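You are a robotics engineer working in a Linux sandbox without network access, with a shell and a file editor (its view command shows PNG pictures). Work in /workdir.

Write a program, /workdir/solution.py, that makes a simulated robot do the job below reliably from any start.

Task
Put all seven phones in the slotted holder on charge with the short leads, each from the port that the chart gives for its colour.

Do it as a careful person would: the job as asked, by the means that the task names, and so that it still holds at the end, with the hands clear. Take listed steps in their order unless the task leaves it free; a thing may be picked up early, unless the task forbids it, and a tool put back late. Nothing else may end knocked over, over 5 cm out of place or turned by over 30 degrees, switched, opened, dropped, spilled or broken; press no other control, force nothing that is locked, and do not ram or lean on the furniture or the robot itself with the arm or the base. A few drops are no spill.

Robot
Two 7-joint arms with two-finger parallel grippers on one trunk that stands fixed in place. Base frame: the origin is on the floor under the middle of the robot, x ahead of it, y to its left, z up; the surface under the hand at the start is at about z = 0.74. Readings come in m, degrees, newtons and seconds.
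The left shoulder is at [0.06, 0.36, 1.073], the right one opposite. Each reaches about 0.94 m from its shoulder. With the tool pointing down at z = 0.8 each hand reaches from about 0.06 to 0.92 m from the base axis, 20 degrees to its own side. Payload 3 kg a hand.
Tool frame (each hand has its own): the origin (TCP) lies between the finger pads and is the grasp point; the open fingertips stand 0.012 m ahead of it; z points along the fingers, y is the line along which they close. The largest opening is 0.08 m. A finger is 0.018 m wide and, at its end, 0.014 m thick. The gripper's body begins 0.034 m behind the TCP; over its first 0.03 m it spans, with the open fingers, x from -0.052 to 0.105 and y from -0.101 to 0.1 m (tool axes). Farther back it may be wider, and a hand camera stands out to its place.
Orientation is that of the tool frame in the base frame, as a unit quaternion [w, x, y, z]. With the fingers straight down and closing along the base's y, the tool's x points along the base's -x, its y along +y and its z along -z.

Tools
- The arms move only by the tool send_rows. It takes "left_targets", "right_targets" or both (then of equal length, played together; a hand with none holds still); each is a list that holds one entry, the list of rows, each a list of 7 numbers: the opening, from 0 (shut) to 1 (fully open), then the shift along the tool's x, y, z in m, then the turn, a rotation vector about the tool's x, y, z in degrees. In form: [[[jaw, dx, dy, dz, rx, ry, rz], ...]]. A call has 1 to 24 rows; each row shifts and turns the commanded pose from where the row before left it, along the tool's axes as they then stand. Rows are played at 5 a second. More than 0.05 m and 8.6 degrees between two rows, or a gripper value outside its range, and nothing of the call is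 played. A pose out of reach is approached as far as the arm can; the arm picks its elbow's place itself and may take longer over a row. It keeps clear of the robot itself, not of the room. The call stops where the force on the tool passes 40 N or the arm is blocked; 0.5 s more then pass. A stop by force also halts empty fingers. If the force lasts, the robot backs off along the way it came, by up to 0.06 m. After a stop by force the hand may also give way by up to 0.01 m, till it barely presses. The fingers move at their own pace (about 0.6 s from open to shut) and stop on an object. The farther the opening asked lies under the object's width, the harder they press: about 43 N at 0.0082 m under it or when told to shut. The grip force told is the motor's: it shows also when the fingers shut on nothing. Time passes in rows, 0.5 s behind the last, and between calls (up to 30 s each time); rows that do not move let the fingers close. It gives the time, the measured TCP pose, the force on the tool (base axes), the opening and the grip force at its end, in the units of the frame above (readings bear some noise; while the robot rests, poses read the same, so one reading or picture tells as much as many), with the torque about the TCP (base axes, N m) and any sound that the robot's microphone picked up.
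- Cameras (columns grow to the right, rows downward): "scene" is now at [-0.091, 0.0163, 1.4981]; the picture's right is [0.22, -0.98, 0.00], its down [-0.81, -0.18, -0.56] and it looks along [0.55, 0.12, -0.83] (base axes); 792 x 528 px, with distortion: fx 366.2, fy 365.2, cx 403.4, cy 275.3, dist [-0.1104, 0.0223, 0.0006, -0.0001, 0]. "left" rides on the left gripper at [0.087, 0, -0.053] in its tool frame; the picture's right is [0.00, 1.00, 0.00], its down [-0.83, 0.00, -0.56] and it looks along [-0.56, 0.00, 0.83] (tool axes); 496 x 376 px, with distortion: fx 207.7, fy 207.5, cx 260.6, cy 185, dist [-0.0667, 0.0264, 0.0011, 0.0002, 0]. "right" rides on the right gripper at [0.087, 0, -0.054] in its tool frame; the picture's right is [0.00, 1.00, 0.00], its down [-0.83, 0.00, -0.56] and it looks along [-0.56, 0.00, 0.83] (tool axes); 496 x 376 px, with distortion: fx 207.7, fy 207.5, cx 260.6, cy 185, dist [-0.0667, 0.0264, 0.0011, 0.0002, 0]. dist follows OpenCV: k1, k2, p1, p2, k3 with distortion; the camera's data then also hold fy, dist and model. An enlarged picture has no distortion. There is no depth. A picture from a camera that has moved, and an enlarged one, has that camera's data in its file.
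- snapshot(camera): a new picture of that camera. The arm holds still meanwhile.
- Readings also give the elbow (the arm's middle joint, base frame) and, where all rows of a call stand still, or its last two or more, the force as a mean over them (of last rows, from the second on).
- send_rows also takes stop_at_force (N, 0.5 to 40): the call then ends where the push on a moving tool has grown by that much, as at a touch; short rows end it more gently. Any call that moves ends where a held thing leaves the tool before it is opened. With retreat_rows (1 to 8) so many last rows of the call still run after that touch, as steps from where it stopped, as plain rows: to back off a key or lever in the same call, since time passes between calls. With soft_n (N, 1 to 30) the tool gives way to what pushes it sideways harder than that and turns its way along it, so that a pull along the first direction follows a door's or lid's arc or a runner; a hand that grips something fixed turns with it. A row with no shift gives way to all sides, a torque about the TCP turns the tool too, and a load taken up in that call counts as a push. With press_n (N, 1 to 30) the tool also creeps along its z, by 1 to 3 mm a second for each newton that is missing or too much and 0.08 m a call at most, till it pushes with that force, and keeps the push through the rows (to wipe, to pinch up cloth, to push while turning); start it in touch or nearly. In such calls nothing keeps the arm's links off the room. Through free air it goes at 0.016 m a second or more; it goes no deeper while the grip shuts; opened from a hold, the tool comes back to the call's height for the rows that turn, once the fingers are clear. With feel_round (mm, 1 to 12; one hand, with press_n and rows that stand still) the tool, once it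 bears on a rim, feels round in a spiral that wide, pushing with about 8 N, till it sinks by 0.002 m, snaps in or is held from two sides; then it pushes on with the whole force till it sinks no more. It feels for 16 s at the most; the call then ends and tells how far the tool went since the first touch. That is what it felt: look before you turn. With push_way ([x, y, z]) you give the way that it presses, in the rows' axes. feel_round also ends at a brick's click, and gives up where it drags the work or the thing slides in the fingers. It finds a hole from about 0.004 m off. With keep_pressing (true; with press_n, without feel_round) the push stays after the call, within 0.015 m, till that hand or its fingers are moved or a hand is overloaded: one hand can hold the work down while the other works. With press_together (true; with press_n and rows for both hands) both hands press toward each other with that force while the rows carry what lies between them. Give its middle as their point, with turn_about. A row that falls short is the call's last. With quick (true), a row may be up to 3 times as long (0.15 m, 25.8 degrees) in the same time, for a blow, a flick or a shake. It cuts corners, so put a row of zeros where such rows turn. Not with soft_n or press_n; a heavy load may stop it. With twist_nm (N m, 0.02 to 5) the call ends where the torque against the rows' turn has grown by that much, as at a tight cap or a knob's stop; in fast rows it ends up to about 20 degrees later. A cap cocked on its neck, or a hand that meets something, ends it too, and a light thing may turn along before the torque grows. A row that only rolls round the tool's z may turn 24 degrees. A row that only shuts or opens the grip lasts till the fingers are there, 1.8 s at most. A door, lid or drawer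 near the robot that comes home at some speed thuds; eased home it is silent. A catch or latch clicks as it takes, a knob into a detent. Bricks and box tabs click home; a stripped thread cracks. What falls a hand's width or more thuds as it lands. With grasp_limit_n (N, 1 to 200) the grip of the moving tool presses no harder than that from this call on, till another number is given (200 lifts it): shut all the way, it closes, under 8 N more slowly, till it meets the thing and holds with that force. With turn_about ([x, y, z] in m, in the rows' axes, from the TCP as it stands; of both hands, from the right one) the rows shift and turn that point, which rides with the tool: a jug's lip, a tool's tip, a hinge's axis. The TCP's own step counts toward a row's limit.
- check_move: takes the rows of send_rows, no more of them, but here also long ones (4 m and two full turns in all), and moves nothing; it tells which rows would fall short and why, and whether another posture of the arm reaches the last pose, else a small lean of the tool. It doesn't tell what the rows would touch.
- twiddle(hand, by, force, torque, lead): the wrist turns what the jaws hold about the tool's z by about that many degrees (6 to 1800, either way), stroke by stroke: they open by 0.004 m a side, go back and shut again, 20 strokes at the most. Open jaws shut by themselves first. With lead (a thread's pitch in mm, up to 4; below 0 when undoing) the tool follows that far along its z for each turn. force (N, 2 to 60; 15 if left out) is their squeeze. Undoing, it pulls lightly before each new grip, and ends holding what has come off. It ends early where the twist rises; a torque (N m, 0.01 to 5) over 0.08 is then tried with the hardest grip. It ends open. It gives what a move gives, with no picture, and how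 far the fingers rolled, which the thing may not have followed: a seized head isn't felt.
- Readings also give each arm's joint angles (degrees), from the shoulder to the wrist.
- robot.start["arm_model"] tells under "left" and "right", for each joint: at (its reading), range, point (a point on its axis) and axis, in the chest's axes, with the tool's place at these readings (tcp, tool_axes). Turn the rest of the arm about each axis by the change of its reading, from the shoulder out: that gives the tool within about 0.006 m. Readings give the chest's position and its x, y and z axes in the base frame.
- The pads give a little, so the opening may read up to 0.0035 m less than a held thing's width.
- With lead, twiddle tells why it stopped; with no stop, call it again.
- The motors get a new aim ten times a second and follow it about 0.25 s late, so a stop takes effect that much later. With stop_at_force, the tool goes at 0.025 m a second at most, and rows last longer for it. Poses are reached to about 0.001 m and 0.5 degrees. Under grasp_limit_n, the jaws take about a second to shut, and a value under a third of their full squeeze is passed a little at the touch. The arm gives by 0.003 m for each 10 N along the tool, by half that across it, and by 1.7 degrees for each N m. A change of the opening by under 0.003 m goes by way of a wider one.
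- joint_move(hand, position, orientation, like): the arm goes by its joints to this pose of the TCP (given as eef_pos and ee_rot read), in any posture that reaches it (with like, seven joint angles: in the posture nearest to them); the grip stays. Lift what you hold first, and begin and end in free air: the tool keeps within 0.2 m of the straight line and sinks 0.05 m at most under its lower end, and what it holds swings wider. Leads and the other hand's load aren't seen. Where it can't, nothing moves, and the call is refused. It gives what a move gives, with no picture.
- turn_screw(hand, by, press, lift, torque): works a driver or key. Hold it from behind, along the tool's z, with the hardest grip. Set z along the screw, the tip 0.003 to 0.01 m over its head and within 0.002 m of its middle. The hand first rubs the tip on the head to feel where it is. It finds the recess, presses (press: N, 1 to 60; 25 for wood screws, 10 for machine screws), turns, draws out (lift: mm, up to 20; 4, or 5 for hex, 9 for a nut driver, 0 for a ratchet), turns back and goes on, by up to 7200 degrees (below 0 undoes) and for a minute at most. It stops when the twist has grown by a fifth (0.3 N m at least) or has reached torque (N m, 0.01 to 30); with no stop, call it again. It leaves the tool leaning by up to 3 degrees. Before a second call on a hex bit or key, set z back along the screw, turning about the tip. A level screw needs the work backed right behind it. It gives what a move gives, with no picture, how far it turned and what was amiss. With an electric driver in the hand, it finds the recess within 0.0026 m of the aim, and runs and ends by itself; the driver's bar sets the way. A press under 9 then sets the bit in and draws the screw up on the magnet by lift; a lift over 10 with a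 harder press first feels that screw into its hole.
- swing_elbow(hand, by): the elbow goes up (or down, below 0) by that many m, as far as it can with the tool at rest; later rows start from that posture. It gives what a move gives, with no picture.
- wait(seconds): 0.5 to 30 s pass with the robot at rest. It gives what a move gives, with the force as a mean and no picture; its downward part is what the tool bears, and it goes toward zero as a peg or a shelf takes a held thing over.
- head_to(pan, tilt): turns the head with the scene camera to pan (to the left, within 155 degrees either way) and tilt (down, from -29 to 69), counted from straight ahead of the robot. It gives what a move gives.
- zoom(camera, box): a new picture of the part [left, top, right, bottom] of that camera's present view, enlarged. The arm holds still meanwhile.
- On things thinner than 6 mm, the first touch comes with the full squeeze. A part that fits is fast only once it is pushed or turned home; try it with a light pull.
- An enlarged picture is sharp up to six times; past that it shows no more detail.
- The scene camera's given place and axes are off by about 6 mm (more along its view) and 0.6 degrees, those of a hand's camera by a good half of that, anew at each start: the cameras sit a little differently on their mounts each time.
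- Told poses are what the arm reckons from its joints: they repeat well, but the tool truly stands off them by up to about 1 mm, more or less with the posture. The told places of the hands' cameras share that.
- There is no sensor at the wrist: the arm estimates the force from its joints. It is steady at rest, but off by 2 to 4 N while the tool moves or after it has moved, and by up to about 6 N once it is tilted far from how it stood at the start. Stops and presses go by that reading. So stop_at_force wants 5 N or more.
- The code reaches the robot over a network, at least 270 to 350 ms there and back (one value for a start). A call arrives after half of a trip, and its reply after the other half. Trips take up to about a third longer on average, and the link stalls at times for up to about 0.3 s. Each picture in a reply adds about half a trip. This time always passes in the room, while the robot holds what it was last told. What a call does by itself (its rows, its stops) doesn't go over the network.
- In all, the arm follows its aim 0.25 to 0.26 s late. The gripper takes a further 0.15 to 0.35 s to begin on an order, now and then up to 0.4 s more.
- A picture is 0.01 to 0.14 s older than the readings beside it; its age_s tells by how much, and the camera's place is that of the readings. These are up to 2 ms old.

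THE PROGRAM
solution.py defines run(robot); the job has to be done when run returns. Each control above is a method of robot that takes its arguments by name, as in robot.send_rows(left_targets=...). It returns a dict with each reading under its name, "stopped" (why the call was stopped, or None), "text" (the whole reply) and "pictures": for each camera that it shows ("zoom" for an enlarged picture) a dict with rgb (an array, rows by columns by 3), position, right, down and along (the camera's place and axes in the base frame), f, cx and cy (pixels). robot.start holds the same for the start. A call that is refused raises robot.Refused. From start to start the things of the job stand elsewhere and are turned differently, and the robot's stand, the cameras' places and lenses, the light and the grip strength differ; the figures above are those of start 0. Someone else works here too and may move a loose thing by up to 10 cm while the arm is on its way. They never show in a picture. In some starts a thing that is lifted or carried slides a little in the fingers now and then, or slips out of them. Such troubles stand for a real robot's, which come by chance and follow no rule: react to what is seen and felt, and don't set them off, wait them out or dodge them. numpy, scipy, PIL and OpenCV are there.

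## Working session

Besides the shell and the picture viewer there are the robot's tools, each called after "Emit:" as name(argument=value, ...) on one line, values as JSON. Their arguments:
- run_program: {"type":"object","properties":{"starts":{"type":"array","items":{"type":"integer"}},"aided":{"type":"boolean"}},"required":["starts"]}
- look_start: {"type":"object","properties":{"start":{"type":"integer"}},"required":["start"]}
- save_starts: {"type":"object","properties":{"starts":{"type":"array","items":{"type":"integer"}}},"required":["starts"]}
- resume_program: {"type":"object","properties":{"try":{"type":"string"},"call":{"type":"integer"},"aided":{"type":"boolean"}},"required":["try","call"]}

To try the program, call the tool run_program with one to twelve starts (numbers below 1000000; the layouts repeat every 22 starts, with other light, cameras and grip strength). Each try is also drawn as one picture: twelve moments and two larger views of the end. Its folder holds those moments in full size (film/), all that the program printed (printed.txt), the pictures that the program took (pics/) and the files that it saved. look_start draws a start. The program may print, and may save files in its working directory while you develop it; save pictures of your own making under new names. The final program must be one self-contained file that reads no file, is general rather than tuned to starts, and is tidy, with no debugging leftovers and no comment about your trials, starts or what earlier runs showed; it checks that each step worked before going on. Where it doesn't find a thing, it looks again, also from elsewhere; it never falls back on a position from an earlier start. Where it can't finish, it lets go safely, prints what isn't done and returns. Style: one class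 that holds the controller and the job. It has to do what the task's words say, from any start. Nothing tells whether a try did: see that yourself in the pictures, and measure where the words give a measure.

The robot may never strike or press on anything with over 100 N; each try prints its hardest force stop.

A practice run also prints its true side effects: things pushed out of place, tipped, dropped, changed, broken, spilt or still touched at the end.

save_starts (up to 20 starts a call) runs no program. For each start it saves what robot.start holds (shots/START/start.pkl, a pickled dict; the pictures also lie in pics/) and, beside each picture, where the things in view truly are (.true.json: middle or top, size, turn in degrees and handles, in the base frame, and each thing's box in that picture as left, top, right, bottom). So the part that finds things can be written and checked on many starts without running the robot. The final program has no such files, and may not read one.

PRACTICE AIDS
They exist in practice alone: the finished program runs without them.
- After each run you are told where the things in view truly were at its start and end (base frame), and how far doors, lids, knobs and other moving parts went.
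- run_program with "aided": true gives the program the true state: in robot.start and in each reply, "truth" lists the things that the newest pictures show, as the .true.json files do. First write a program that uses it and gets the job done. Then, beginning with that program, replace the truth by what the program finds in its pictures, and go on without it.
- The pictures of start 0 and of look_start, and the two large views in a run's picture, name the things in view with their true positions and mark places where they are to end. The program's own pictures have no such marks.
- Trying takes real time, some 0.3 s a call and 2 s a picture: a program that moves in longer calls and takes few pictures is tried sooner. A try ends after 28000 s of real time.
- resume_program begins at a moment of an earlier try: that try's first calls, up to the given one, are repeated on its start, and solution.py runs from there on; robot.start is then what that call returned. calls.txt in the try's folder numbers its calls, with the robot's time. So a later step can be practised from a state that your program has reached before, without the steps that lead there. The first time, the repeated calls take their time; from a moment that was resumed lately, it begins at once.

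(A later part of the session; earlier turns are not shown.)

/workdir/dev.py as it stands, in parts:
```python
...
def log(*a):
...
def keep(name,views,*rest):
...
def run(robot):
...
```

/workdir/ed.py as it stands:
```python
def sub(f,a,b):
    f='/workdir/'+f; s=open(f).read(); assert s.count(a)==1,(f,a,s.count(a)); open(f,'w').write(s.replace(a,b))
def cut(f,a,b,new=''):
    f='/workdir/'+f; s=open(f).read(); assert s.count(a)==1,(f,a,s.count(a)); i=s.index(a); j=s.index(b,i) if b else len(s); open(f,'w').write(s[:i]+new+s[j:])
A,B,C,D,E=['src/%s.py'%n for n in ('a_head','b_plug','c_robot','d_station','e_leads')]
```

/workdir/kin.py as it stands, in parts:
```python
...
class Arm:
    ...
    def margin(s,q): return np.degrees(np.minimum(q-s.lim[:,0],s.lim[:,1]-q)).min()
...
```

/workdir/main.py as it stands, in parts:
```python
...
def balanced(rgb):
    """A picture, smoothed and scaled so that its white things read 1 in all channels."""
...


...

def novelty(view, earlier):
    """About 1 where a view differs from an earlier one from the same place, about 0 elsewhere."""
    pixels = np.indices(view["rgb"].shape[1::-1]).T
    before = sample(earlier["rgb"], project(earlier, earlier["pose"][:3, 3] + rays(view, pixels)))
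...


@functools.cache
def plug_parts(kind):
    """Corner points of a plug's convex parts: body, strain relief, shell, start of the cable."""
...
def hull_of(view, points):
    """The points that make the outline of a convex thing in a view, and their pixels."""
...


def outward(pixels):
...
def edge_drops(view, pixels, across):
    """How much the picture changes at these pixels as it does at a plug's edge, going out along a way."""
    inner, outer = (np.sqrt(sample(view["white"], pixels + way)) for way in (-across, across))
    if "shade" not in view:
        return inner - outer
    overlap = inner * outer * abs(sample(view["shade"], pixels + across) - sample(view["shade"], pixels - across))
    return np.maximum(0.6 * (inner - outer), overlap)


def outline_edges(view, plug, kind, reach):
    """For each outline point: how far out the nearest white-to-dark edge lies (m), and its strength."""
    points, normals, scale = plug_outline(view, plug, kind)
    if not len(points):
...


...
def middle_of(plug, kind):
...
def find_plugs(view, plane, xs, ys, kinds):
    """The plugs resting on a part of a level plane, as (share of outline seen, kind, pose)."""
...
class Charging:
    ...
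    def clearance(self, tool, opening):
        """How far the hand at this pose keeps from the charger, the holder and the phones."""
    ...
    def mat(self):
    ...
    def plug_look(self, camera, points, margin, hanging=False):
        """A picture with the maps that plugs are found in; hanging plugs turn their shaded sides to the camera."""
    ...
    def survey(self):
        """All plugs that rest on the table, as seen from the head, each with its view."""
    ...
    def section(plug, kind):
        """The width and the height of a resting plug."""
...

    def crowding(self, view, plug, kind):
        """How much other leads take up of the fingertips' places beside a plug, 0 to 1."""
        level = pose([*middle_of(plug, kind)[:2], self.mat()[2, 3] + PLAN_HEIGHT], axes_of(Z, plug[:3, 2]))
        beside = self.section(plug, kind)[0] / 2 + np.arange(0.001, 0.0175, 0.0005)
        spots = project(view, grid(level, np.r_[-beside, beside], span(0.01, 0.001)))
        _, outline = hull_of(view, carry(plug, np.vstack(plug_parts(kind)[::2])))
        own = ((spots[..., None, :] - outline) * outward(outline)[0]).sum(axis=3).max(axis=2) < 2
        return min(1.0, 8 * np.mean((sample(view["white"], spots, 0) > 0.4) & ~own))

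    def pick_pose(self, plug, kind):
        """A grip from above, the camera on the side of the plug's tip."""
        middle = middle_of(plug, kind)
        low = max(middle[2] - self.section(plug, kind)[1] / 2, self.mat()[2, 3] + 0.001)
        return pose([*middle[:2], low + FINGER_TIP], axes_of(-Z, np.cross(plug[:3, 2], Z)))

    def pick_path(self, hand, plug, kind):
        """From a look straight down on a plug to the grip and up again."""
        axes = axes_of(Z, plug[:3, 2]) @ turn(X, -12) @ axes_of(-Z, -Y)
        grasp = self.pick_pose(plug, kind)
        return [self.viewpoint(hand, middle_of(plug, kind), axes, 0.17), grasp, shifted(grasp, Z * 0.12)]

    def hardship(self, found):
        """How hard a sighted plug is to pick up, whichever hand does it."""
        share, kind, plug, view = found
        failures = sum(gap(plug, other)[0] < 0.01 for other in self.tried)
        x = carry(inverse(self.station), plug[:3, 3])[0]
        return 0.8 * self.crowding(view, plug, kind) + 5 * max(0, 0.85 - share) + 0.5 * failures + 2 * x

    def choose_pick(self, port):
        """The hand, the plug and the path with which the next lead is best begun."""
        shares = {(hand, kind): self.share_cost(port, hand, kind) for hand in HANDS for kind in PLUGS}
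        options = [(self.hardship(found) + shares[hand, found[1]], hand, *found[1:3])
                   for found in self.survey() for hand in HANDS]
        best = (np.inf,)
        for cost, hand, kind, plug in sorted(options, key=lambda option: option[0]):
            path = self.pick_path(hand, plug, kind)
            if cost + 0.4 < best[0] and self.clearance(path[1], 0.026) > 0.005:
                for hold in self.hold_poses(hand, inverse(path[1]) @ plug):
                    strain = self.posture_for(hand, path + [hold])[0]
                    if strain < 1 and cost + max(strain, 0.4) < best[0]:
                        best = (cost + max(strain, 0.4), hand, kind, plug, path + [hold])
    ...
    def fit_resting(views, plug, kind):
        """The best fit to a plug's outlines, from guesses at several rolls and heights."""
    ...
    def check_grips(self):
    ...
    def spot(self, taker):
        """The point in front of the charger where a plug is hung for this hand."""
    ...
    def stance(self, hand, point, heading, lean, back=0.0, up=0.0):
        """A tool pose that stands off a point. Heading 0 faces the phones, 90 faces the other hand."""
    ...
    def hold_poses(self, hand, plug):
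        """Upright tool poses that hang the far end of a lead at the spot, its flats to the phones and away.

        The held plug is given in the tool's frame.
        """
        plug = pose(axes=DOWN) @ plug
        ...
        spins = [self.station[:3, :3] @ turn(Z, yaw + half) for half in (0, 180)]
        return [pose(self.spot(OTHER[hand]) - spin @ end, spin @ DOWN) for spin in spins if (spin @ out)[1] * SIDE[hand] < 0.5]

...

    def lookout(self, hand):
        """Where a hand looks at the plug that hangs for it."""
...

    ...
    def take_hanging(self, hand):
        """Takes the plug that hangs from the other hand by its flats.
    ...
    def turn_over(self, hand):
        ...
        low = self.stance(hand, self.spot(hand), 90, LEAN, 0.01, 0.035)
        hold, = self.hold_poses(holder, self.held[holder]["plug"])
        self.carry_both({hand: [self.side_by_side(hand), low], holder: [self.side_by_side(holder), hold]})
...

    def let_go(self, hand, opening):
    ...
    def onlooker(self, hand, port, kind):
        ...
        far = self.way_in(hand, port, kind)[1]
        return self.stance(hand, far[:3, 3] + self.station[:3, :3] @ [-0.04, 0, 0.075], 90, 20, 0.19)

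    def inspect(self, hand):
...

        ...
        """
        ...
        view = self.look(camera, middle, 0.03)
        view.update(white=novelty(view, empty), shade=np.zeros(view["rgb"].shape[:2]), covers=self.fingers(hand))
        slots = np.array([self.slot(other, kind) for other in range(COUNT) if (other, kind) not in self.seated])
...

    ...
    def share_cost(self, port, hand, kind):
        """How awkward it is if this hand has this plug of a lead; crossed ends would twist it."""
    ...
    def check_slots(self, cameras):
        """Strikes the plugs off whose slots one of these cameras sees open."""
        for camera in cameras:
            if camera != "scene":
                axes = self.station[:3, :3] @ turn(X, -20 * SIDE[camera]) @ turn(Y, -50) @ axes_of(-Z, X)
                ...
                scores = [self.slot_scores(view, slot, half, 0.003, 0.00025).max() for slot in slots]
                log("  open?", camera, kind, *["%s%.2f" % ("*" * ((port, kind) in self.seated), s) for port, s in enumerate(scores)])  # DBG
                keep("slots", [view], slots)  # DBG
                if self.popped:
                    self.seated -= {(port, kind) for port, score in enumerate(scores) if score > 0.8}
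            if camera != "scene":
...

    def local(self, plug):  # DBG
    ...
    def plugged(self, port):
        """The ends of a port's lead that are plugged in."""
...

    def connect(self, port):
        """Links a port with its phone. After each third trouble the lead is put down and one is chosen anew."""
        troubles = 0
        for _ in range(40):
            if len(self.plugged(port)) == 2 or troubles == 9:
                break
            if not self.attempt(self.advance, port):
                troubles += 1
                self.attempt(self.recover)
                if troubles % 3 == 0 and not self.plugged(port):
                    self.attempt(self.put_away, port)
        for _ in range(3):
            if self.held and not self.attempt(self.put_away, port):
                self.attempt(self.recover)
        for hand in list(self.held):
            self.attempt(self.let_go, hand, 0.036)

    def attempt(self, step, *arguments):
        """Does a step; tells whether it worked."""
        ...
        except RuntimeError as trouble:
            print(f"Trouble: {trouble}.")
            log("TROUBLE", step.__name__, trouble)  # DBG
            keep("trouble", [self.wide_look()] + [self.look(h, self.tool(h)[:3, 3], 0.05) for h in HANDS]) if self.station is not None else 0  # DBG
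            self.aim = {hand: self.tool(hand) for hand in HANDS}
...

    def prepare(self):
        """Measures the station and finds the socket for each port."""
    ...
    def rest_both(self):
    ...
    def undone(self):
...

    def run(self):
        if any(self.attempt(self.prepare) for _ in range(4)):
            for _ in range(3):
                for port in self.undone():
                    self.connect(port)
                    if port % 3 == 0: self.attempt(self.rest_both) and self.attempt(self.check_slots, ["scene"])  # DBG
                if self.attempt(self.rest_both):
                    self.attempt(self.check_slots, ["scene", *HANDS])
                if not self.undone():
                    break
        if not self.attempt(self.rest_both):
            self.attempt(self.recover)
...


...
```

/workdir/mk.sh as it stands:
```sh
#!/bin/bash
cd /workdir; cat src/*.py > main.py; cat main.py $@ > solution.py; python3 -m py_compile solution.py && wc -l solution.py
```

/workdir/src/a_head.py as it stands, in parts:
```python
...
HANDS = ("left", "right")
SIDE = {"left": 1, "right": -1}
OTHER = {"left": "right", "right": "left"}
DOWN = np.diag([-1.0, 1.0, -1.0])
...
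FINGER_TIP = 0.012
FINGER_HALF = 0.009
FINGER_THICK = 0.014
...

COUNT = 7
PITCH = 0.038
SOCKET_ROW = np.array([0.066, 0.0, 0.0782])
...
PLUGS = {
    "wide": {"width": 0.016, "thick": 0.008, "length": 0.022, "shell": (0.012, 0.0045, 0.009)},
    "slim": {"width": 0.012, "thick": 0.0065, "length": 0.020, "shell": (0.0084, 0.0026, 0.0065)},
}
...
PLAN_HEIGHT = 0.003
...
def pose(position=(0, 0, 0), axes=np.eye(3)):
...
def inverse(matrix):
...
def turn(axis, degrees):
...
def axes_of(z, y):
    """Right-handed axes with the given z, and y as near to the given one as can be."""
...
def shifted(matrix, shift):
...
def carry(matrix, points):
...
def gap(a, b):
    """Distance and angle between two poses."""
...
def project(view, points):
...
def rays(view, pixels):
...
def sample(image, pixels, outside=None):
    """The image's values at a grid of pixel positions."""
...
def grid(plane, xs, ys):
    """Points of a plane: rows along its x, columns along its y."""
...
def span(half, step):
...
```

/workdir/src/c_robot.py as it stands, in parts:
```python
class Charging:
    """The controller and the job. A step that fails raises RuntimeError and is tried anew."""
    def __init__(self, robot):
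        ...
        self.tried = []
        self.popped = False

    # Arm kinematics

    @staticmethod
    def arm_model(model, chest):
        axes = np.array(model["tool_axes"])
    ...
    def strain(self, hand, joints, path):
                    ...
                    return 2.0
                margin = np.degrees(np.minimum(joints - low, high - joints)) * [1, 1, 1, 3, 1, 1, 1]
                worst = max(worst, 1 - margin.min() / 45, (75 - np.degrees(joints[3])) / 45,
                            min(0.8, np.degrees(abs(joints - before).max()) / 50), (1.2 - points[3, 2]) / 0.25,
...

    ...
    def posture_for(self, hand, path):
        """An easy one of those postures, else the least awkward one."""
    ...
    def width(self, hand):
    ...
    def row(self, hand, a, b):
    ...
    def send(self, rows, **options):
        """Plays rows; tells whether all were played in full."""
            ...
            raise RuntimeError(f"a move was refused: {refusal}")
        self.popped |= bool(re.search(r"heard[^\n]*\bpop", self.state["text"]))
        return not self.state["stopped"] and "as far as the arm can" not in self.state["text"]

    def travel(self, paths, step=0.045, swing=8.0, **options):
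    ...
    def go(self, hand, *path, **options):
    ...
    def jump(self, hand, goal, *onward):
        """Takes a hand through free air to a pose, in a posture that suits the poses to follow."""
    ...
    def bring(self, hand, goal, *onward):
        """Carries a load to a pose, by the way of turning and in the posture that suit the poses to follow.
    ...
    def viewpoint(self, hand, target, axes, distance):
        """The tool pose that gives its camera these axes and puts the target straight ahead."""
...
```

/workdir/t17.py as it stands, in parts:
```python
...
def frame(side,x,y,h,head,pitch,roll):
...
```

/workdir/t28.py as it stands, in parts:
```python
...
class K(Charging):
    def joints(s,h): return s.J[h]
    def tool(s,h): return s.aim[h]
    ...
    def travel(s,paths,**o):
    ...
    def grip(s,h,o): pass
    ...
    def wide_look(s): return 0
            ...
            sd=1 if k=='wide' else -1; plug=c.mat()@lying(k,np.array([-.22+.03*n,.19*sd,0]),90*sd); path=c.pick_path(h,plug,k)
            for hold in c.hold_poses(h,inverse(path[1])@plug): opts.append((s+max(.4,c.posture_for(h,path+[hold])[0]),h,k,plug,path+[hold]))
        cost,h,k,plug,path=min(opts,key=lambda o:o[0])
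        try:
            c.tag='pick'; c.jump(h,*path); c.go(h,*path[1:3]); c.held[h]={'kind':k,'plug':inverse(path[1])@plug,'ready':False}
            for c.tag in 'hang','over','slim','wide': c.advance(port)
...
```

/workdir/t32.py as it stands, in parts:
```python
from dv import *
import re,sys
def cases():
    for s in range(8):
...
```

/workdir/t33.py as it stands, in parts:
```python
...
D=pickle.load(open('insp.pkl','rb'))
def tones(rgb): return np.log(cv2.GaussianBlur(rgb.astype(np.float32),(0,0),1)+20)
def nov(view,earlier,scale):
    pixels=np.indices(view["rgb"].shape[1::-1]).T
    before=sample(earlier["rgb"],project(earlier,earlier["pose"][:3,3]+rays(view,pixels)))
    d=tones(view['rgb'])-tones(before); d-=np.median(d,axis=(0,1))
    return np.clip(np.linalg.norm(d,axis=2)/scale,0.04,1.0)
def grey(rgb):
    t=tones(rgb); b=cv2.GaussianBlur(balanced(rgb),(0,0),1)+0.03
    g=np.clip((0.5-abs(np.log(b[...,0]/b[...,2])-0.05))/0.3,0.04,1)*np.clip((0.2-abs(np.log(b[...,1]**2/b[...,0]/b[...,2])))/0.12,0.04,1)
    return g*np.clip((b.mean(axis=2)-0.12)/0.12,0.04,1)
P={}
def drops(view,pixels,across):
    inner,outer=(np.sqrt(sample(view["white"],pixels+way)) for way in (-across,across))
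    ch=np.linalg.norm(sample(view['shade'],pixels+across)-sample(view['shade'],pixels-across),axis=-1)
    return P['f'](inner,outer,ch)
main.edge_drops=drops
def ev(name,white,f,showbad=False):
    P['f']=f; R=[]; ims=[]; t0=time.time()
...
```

View /workdir/viz/a.png

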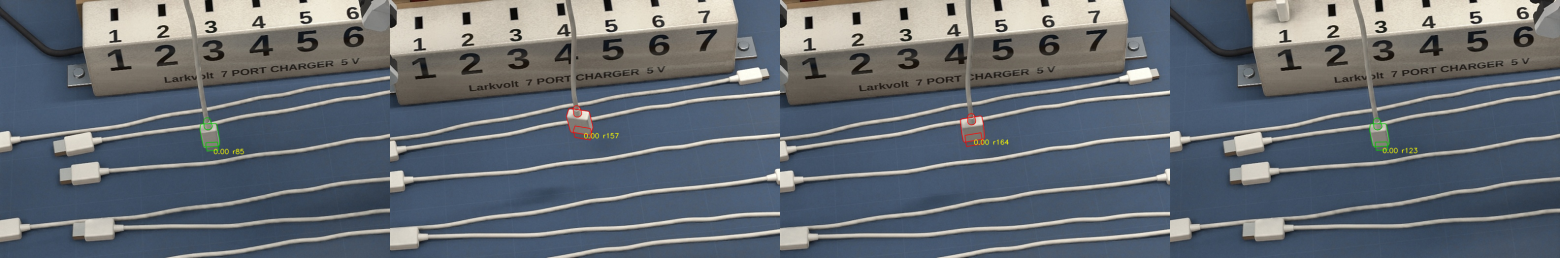

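```bash
cd /workdir && cat > p4.py <<'EOF'
from ed import *
cut(B,'def novelty(view, earlier):','@functools.cache\ndef plug_parts','''def tones(rgb):
    return np.log(cv2.GaussianBlur(rgb.astype(np.float32), (0, 0), 1) + 20)


def novelty(view, earlier):
    """About 1 on grey things that an earlier view from the same place does not show, about 0 elsewhere."""
    pixels = np.indices(view["rgb"].shape[1::-1]).T
    before = sample(earlier["rgb"], project(earlier, earlier["pose"][:3, 3] + rays(view, pixels)))
    change = tones(view["rgb"]) - tones(before)
    rgb = cv2.GaussianBlur(balanced(view["rgb"]), (0, 0), 1) + 0.03
    red, green, blue = np.log(rgb).transpose(2, 0, 1)
    cues = (np.linalg.norm(change - np.median(change, axis=(0, 1)), axis=2) / 0.15, rgb.mean(axis=2) / 0.12 - 1,
            (0.5 - abs(red - blue - 0.05)) / 0.3, (0.2 - abs(2 * green - red - blue)) / 0.12)
    return np.clip(cues, 0.04, 1).prod(axis=0)


''')
cut(B,'''    if "shade" not in view:
        return inner - outer''','def outline_edges','''    if "shade" not in view:
        return inner - outer
    change = sample(view["shade"], pixels + across) - sample(view["shade"], pixels - across)
    if view["shade"].ndim == 3:
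        return 1.5 * inner * np.linalg.norm(change, axis=-1)
    return np.maximum(0.6 * (inner - outer), inner * outer * abs(change))


''')
sub(B,'''    """How much the picture changes at these pixels as it does at a plug's edge, going out along a way."""''',
'''    """How much the picture changes at these pixels as it does at a plug's edge, going out along a way.

    A view's "white" map says where a plug may be. Its "shade" map, grey or in colour, shows edges before light things.
    """''')
sub(E,'shade=np.zeros(view["rgb"].shape[:2])','shade=tones(view["rgb"])')
sub(E,'''        return self.stance(hand, far[:3, 3] + self.station[:3, :3] @ [-0.04, 0, 0.075], 90, 20, 0.19)''',
'''        aside = {"wide": -0.04, "slim": -0.01}[kind]
        return self.stance(hand, far[:3, 3] + self.station[:3, :3] @ [aside, 0, 0.075], 90, 20, 0.19)''')
sub(C,'''                margin = np.degrees(np.minimum(joints - low, high - joints)) * [1, 1, 1, 3, 1, 1, 1]
                worst = max(worst, 1 - margin.min() / 45, (75 - np.degrees(joints[3])) / 45,''',
'''                margin = np.degrees(np.minimum(joints - low, high - joints)) * [1, 1, 1, 2, 1, 1, 1]
                worst = max(worst, 1 - margin.min() / 45, (75 - np.degrees(joints[3])) / 45,''')
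s=open(C).read(); s=s.replace('''        self.popped |= bool(re.search(r"heard[^\\n]*\\bpop", self.state["text"]))\n''','').replace('        self.popped = False\n','        self.troubles = 0\n'); open(C,'w').write(s)
sub(A,'import re\n','')
cut(E,'    def crowding(self','    @staticmethod\n    def fit_resting','''    def crowding(self, view, plug, kind):
        """How much other leads take up of the fingertips' places beside a plug, 0 to 1."""
        level = pose([*middle_of(plug, kind)[:2], self.mat()[2, 3] + PLAN_HEIGHT], axes_of(Z, plug[:3, 2]))
        beside = self.section(plug, kind)[0] / 2 + np.arange(0.001, FINGER_THICK + 0.007, 0.0005)
        spots = project(view, grid(level, np.r_[-beside, beside], span(0.011, 0.001)))
        _, outline = hull_of(view, carry(plug, np.vstack(plug_parts(kind)[::2])))
        own = ((spots[..., None, :] - outline) * outward(outline)[0]).sum(axis=3).max(axis=2) < 2
        return min(1.0, 12 * np.mean((sample(view["white"], spots, 0) > 0.4) & ~own))

    def pick_pose(self, plug, kind):
        """A grip from above, the camera on the side of the plug's tip; the hand leans if it has to miss the charger."""
        middle = middle_of(plug, kind)
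        low = max(middle[2] - self.section(plug, kind)[1] / 2, self.mat()[2, 3] + 0.001)
        upright = axes_of(-Z, np.cross(plug[:3, 2], Z))
        grasps = [pose([*middle[:2], low + FINGER_HALF * np.sin(np.radians(lean))], upright @ turn(Y, -lean))
                  @ pose(-Z * FINGER_TIP) for lean in (0, 7, 14)]
        return max(grasps, key=lambda grasp: min(self.clearance(grasp, 0.026), 0.007))

    def pick_path(self, hand, plug, kind):
        """From a look straight down on a plug to the grip, and up again over the middle of the mat."""
        axes = axes_of(Z, plug[:3, 2]) @ turn(X, -12) @ axes_of(-Z, -Y)
        grasp = self.pick_pose(plug, kind)
        across = self.station[:3, 0] * (-0.165 - carry(inverse(self.station), grasp[:3, 3])[0])
        return [self.viewpoint(hand, middle_of(plug, kind), axes, 0.17), grasp,
                shifted(grasp, Z * 0.04), shifted(grasp, Z * 0.12 + across)]

    def hardship(self, found):
        """How hard a sighted plug is to pick up, whichever hand does it."""
        share, kind, plug, view = found
        failures = sum(gap(plug, other)[0] < 0.015 for other in self.tried)
        x = carry(inverse(self.station), plug[:3, 3])[0]
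        return 0.8 * self.crowding(view, plug, kind) + 5 * max(0, 0.85 - share) + 0.5 * failures + 2 * x

    def choose_pick(self, port):
        """The hand, the plug and the path with which the next lead is best begun."""
        shares = {(hand, kind): self.share_cost(port, hand, kind) for hand in HANDS for kind in PLUGS}
        options = [(self.hardship(found) + shares[hand, found[1]], hand, *found[1:3])
                   for found in self.survey() for hand in HANDS]
        best = (np.inf,)
        for cost, hand, kind, plug in sorted(options, key=lambda option: option[0]):
            path = self.pick_path(hand, plug, kind)
            if cost + 0.4 < best[0] and self.clearance(path[1], 0.026) > 0.003:
                for penalty, hold in self.hold_poses(hand, inverse(path[1]) @ plug):
                    strain = self.posture_for(hand, path + [hold])[0]
                    if strain < 1 and cost + penalty + max(strain, 0.4) < best[0]:
                        best = (cost + penalty + max(strain, 0.4), hand, kind, plug, path + [hold])
        if len(best) == 1:
            raise RuntimeError("no free lead was found")
        log("choose %.2f" % best[0], {k[0][0] + k[1][0]: round(v, 2) for k, v in shares.items()})  # DBG
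        return best[1:]

    def sight_resting(self, hand, plug, kind):
        """Measures a resting plug that is near this pose from close by, and leaves the hand over it."""
        self.opening[hand] = 0.05
        self.go(hand, self.pick_path(hand, plug, kind)[0])
        middle = middle_of(plug, kind)
        top = self.plug_look(hand, middle, 0.035)
        plane = pose([*middle[:2], self.mat()[2, 3]], self.station[:3, :3])
        near = [found for found in find_plugs(top, plane, span(0.04, 0.001), span(0.04, 0.001), [kind])
                if np.linalg.norm((middle_of(found[2], kind) - middle)[:2]) < 0.012
                and found[2][:3, 2] @ plug[:3, 2] > 0.7]
        if not near:
            keep("lost", [top], plug, kind)  # DBG
            raise RuntimeError(f"the {kind} plug is not where it was seen")
        plug = near[0][2]
        self.go(hand, shifted(self.pick_pose(plug, kind), Z * 0.035))
        plug, share = self.fit_resting([top, self.plug_look(hand, middle_of(plug, kind), 0.025)], plug, kind)
        log("  fit %.2f top %.2f" % (share, near[0][0]), self.local(plug), "crowd %.2f" % self.crowding(top, plug, kind))  # DBG
        keep("pick", [top], plug, kind)  # DBG
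        if share < 0.55 or self.clearance(self.pick_pose(plug, kind), 0.026) < 0.002:
            raise RuntimeError(f"the {kind} plug cannot be taken where it lies")
        return plug

    def pick(self, hand, kind, plug, path):
        """Picks up the plug that was seen at this pose. A lead that lies under a finger is drawn aside first."""
        self.tried.append(plug)
        log("pick", hand, kind, self.local(plug))  # DBG
        self.jump(hand, *path)
        for last in (False, False, True):
            plug = self.sight_resting(hand, plug, kind)
            _, grasp, *lift = self.pick_path(hand, plug, kind)
            self.opening[hand] = self.section(plug, kind)[0] + 0.006
            self.go(hand, shifted(grasp, Z * 0.025), shifted(grasp, Z * 0.01), step=0.01)
            self.travel({hand: [grasp]}, step=0.004, stop_at_force=7)
            if (self.tool(hand) - grasp)[2, 3] < 0.002 or last:
                break
            log("  blocked", (self.tool(hand) - grasp)[:3, 3] * 1000)  # DBG
            self.draw_aside(hand)
        self.grip(hand, 0)
        log("  gripped", self.width(hand), (self.tool(hand) - grasp)[:3, 3] * 1000, "lean %.0f" % np.degrees(np.arccos(-grasp[2, 2])))  # DBG
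        flats = np.cross(plug[:3, 2], Z) if self.width(hand) < PLUGS[kind]["thick"] + 0.002 else Z
        plug = pose(plug[:3, 3], axes_of(plug[:3, 2] * [1, 1, 0], flats))
        self.held[hand] = {"kind": kind, "plug": inverse(self.tool(hand)) @ plug, "ready": False}
        self.go(hand, *lift, step=0.03)
        self.check_grips()

    def draw_aside(self, hand):
        """Presses on what lies under a fingertip and opens the fingers, which takes it along."""
        here, rows = self.aim[hand], []
        for widening in [0] * 5 + [0.004] * 7 + [0] * 3:
            self.opening[hand] += widening
            rows.append(self.row(hand, here, here))
        self.send({hand: rows}, press_n=8)
        self.aim[hand] = self.tool(hand)
        log("  drawn", self.width(hand), (self.tool(hand) - here)[:3, 3] * 1000, self.state[hand + "_wrist_force"], self.state["stopped"])  # DBG
        self.go(hand, shifted(here, Z * 0.03), step=0.015)

''')
cut(E,'''        return [pose(self.spot(OTHER[hand]) - spin @ end''','    def lookout','''        return [(0.4 * ((spin @ out)[0] > 0), pose(self.spot(OTHER[hand]) - spin @ end, spin @ DOWN))
                for spin in spins if (spin @ out)[1] * SIDE[hand] < 0.5]

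    def hang(self, hand):
        """Lifts the held lead until its far end hangs at the spot."""
        options = [(penalty + max(0.4, self.strain(hand, self.joints(hand), [hold])), hold)
                   for penalty, hold in self.hold_poses(hand, self.held[hand]["plug"])]
        self.bring(hand, min(options, key=lambda option: option[0])[1])
        self.check_grips()

''')
sub(E,'''        The held plug is given in the tool's frame.
''','''        The held plug is given in the tool's frame. Each pose comes with a penalty for being in the other arm's way.
''')
sub(E,'hold, = self.hold_poses(holder, self.held[holder]["plug"])','(_, hold), *_ = self.hold_poses(holder, self.held[holder]["plug"])')
sub(E,'''                if self.popped:
                    self.seated -= {(port, kind) for port, score in enumerate(scores) if score > 0.8}''','''                self.seated -= {(port, kind) for port, score in enumerate(scores) if score > 0.78}''')
sub(E,'''                log("  open?", camera''','''                if camera != "scene" or any(s > 0.65 and (p, kind) in self.seated for p, s in enumerate(scores)): log("  open?", camera''')
sub(E,'''                keep("slots", [view], slots)  # DBG
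''','')
sub(E,'''        """Strikes the plugs off whose slots one of these cameras sees open."""
''','''        """Strikes the plugs off whose slots one of these cameras sees open."""
        self.rest_both()
''')
cut(E,'    def connect(self, port):','    def attempt','''    def connect(self, port):
        """Links a port with its phone; tells whether that worked. If not, the lead is put down."""
        limit = self.troubles + 4
        for _ in range(20):
            if len(self.plugged(port)) == 2 or self.troubles >= limit:
                break
            if not self.attempt(self.advance, port):
                self.attempt(self.recover)
        for _ in range(3):
            if self.held and not self.attempt(self.put_away, port):
                self.attempt(self.recover)
        for hand in list(self.held):
            self.attempt(self.let_go, hand, 0.036)
        return len(self.plugged(port)) == 2

''')
sub(E,'''            print(f"Trouble: {trouble}.")
''','''            print(f"Trouble: {trouble}.")
            self.troubles += 1
''')
cut(E,'    def run(self):','        if not self.attempt(self.rest_both):','''    def run(self):
        if any(self.attempt(self.prepare) for _ in range(4)):
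            failures = [0] * COUNT
            for _ in range(3 * COUNT):
                if not self.undone() or self.troubles >= MOST_TROUBLES:
                    break
                port = min(self.undone(), key=failures.__getitem__)
                failures[port] += not self.connect(port)
                self.attempt(self.check_slots, ["scene"] if self.undone() else ["scene", *HANDS])
''')
sub(A,'COUNT = 7\n','MOST_TROUBLES = 30\n\nCOUNT = 7\n')
sub('dev.py','LAST=3','MOST_TROUBLES=8')
EOF
python3 p4.py && sed -i 's/for hold in c.hold_poses(h,inverse(path\[1\])@plug): opts.append((s+max/for pen,hold in c.hold_poses(h,inverse(path[1])@plug): opts.append((s+pen+max/; s/c.go(h,\*path\[1:3\])/c.go(h,*path[1:4])/' t28.py && cat > test_pick.py <<'EOF'

def _run(self):
    self.prepare()
    for n in range(3):
        found=[f for f in self.survey() if f[0]>0.8]
        loc=lambda f:carry(inverse(self.station),f[2][:3,3])
        if self.station[0,3]>0.6: found=[f for f in found if f[1]=='wide']; f=min(found,key=lambda f:np.linalg.norm(loc(f)[:2]-[-.138,.229])) if n==0 else max(found,key=lambda f:self.crowding(f[3],f[2],f[1]))
        else: f=max([f for f in found if f[1]==('slim' if n==0 else 'wide') and self.clearance(self.pick_pose(f[2],f[1]),.026)>.003],key=lambda f:loc(f)[0])
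        _,kind,plug,view=f; hand='left' if kind=='wide' else 'right'
        log('crowd',self.crowding(view,plug,kind))
        if self.attempt(self.pick,hand,kind,plug,self.pick_path(hand,plug,kind)) and n==0:
            self.hang(hand); self.take_hanging(OTHER[hand]); break
        self.let_go(hand,.03)
    keep('end',[self.wide_look()])
Charging.run=_run
EOF
./mk.sh dev.py test_pick.py && python3 t28.py | cut -c1-150 | awk 'NR%8<5'
```

```text
1685 solution.py
(0.568, 0.115)
   1 r slim 1.83/1.43 j:hang3 bright 0.70 S3 bleft 0.79 S4
   2 r slim 1.83/1.43 j:hang3 bright 0.74 S3 bleft 0.80 S4
   3 l wide 2.16/1.76 over:l0.74 bright 0.67 S1 bleft 0.80 S2 wide:l0.72 wide:l0.72 wide:l0.74
   7 r slim 2.38/1.98 j:hang3 bright 0.77 S4 bleft 0.95 S4 wide:l0.82 wide:l0.79 wide:l0.82
(0.568, 0.065)
   1 r slim 1.86/1.46 bright 0.73 S3 bleft 0.81 S4 wide:l0.71
   2 l wide 1.94/1.54 j:pick3 bright 0.77 S4 bleft 0.81 S2 wide:l0.74 wide:l0.73 wide:l0.75
   3 l wide 2.27/1.87 bright 0.68 1 bleft 0.85 S2 wide:l0.77 wide:l0.76 wide:l0.78
   7 r slim 2.38/1.98 bright 0.76 S4 bleft 0.93 S3 wide:l0.82 wide:l0.79 wide:l0.82
(0.568, -0.085)
   1 l wide 2.11/1.71 j:hang3 bright 0.73 S3 bleft 0.94 S4 wide:l0.81 wide:l0.79 wide:l0.82
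   2 l wide 2.13/1.73 j:hang3 bright 0.71 S3 bleft 0.95 S4 wide:l0.82 wide:l0.79 wide:l0.82
   3 l wide 2.38/1.98 j:hang3 bright 0.74 S3 bleft 0.95 S4 wide:l0.82 wide:l0.79 wide:l0.82
   7 l wide 2.24/1.84 j:hang3 bright 0.67 S3 bleft 0.86 S3 wide:l0.74 wide:l0.70 wide:l0.75
(0.618, -0.035)
   1 l wide 1.86/1.46 bright 0.66 S4 bleft 0.81 S4
   2 l wide 1.90/1.50 bright 0.66 S5 bleft 0.83 S4 wide:l0.70 wide:l0.71
   3 l wide 2.17/1.77 bright 0.67 S4 bleft 0.84 S4 wide:l0.71 wide:l0.72
   7 l wide 2.12/1.72 over:l0.81 over:l0.78 slim:l0.71 bright 0.64 S5 bleft 0.79 S3
(0.718, 0.065)
   1 l wide 1.80/1.40 bright 0.64 1 bleft 0.66 S4
   2 l wide 1.80/1.40 bleft 0.68 S4
   3 l wide 2.05/1.65 bright 0.81 1 slim:r0.81 bright 0.64 1 bleft 0.70 S4
   7 l wide 2.05/1.65 bleft 0.74 3
(0.718, -0.085)
   1 l wide 1.80/1.40 bleft 0.74 S4
   2 l wide 1.80/1.40 bleft 0.77 S4
   3 l wide 2.05/1.65 bleft 0.76 S3
   7 l wide 2.05/1.65 bright 0.62 1 bleft 0.49 S1
```

Emit:
run_program(starts=[2,5], aided=true)

```text
start 2: the program ran to its end; ended at 124 s after 67 calls; force stops 1, the hardest at 40 N; side effects: none; picture: runs/020_start2/film.png
truly, at the start (base frame, m): short lead middle [0.353, -0.129, 0.742]; wide plug middle [0.349, 0.057, 0.744], turned 89.0 degrees; slim plug middle [0.357, -0.312, 0.743], turned 92.0 degrees; short lead middle [0.367, -0.068, 0.742]; wide plug middle [0.359, 0.117, 0.744], turned 91.0 degrees; slim plug middle [0.375, -0.252, 0.743], turned 94.0 degrees; short lead middle [0.408, -0.108, 0.742]; wide plug middle [0.408, 0.078, 0.744], turned 88.0 degrees; slim plug middle [0.408, -0.292, 0.743], turned 93.0 degrees; short lead middle [0.433, -0.064, 0.742]; wide plug middle [0.433, 0.122, 0.744], turned 88.0 degrees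; slim plug middle [0.433, -0.248, 0.743], turned 93.0 degrees; short lead middle [0.461, -0.123, 0.742]; wide plug middle [0.459, 0.063, 0.744], turned 89.0 degrees; slim plug middle [0.464, -0.306, 0.743], turned 92.0 degrees; short lead middle [0.48, -0.057, 0.742]
truly, at the end (base frame, m): short lead middle [0.353, -0.129, 0.742]; wide plug middle [0.349, 0.057, 0.744], turned 89.0 degrees; slim plug middle [0.357, -0.312, 0.743], turned 92.0 degrees; short lead middle [0.367, -0.068, 0.742]; wide plug middle [0.359, 0.117, 0.744], turned 91.0 degrees; slim plug middle [0.375, -0.252, 0.743], turned 94.0 degrees; short lead middle [0.408, -0.108, 0.742]; wide plug middle [0.408, 0.078, 0.744], turned 108.0 degrees; slim plug middle [0.408, -0.292, 0.743], turned 93.0 degrees; short lead middle [0.433, -0.064, 0.742]; wide plug middle [0.433, 0.122, 0.744], turned 88.0 degrees; slim plug middle [0.433, -0.248, 0.743], turned 92.0 degrees; short lead middle [0.461, -0.123, 0.742]; wide plug middle [0.459, 0.063, 0.744], turned 88.0 degrees; slim plug middle [0.464, -0.306, 0.743], turned 92.0 degrees; short lead middle [0.44, -0.019, 0.747]
Trouble: a move ended early: stopped (right hand): the force on the tool passed its limit at 40 N (the readings are from after the stop); the commanded pose is now the measured one.
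real time 229

start 5: the program ran to its end; ended at 108 s after 62 calls; force stops 0; side effects: ch lead3 a is still touched; ch lead3 c is still touched; picture: runs/020_start5/film.png
truly, at the start (base frame, m): short lead middle [0.438, -0.116, 0.742]; wide plug middle [0.436, 0.07, 0.744], turned 89.0 degrees; slim plug middle [0.44, -0.3, 0.743], turned 92.0 degrees; short lead middle [0.483, -0.014, 0.742]; wide plug middle [0.483, 0.172, 0.744], turned 88.0 degrees; slim plug middle [0.483, -0.198, 0.743], turned 93.0 degrees; short lead middle [0.508, -0.058, 0.742]; wide plug middle [0.508, 0.128, 0.744], turned 88.0 degrees; slim plug middle [0.508, -0.242, 0.743], turned 93.0 degrees; short lead middle [0.531, -0.002, 0.742]; wide plug middle [0.529, 0.184, 0.744], turned 89.0 degrees; slim plug middle [0.533, -0.186, 0.743], turned 92.0 degrees; short lead middle [0.562, -0.061, 0.742]; wide plug middle [0.556, 0.125, 0.744], turned 81.0 degrees; slim plug middle [0.568, -0.245, 0.743], turned 92.0 degrees; short lead middle [0.57, -0.005, 0.742]
truly, at the end (base frame, m): short lead middle [0.438, -0.116, 0.742]; wide plug middle [0.436, 0.07, 0.744], turned 89.0 degrees; slim plug middle [0.44, -0.3, 0.743], turned 92.0 degrees; short lead middle [0.483, -0.014, 0.742]; wide plug middle [0.482, 0.172, 0.744], turned 88.0 degrees; slim plug middle [0.483, -0.198, 0.743], turned 90.0 degrees; short lead middle [0.508, -0.058, 0.742]; wide plug middle [0.508, 0.128, 0.744], turned 89.0 degrees; slim plug middle [0.508, -0.242, 0.743], turned 88.0 degrees; short lead middle [0.529, 0.015, 1.001]; wide plug middle [0.588, 0.018, 1.152], turned 138.0 degrees; slim plug middle [0.522, 0.013, 0.818], turned -180.0 degrees; short lead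 middle [0.562, -0.061, 0.742]; wide plug middle [0.556, 0.125, 0.744], turned 82.0 degrees; slim plug middle [0.568, -0.245, 0.743], turned 92.0 degrees; short lead middle [0.57, -0.004, 0.742]
real time 214
```

```bash
cd /workdir; ls runs | tail -8; cat runs/020_start2/log.txt | cut -c1-250; echo ------; cat runs/020_start5/log.txt | cut -c1-250
```

```text
019_start2
019_start3
019_start4
019_start5
019_start6
019_start7
020_start2
020_start5
   53 #30 [567.  -84.5 802.4] yaw 0.02
   53 #33 crowd 0.0
   53 #33 pick right slim [-44 -194 2.9] head -86 pitch -1 roll 1
   65 #34 TROUBLE pick a move ended early: stopped (right hand): the force on the tool passed its limit at 40 N (the readings are from after the stop); the commanded pose is now the measured one
   70 #42 crowd 0.026086956521739132
   70 #42 pick left wide [-63 194 8.5] head 94 pitch 2 roll -44
   86 #47   fit 0.98 top 0.99 [-59 195 3.5] head 92 pitch 1 roll 0 crowd 0.00
   92 #50   gripped 0.015 [-0.2  0.   0. ] lean 14
   94 #52 HEARD ['heard: thud']
   98 #56 crowd 0.07173913043478261
   98 #56 pick left wide [-97 223 4.5] head 94 pitch 1 roll 1
  113 #61   fit 0.97 top 0.99 [-96 224 3.9] head 92 pitch 2 roll -1 crowd 0.00
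  119 #64   gripped 0.015 [0.3 0.3 0.1] lean 0
  122 #66 HEARD ['heard: thud']
------
   49 #28 [667.9 -34.  801.9] yaw -0.06
   49 #31 crowd 1.0
   49 #31 pick left wide [-139 229 3.5] head 88 pitch -2 roll -0
   65 #36   fit 0.98 top 0.98 [-138 229 4.3] head 90 pitch 2 roll 0 crowd 0.76
   69 #38   blocked [ 0.2 -0.2  6.8]
   73 #39   drawn 0.0491 [-0.9  0.1 -0.4] [-6.5, 1.4, 7.7] None
   78 #44   fit 0.97 top 0.99 [-138 228 4.0] head 91 pitch 2 roll 0 crowd 0.00
   83 #47   gripped 0.0151 [ 0.5 -0.1  1. ] lean 0
   95 #54   hang right slim 0.81 [88. 70. 92.] [ -8.2 -11.2   2.4] tilt [ 1. -2.] twist 3
   95 #54     truth [ 0.2 -0.8  0.3] yaw -179.0 tilt 2
  100 #58   hang right slim 0.82 [89. 70. 92.] [ -8.2 -11.1   2.1] tilt [ 1. -2.] twist 3
  100 #58     truth [ 0.2 -0.8  0.6] yaw -179.0 tilt 2
  108 #61   taken 0.0055 kink -2
```

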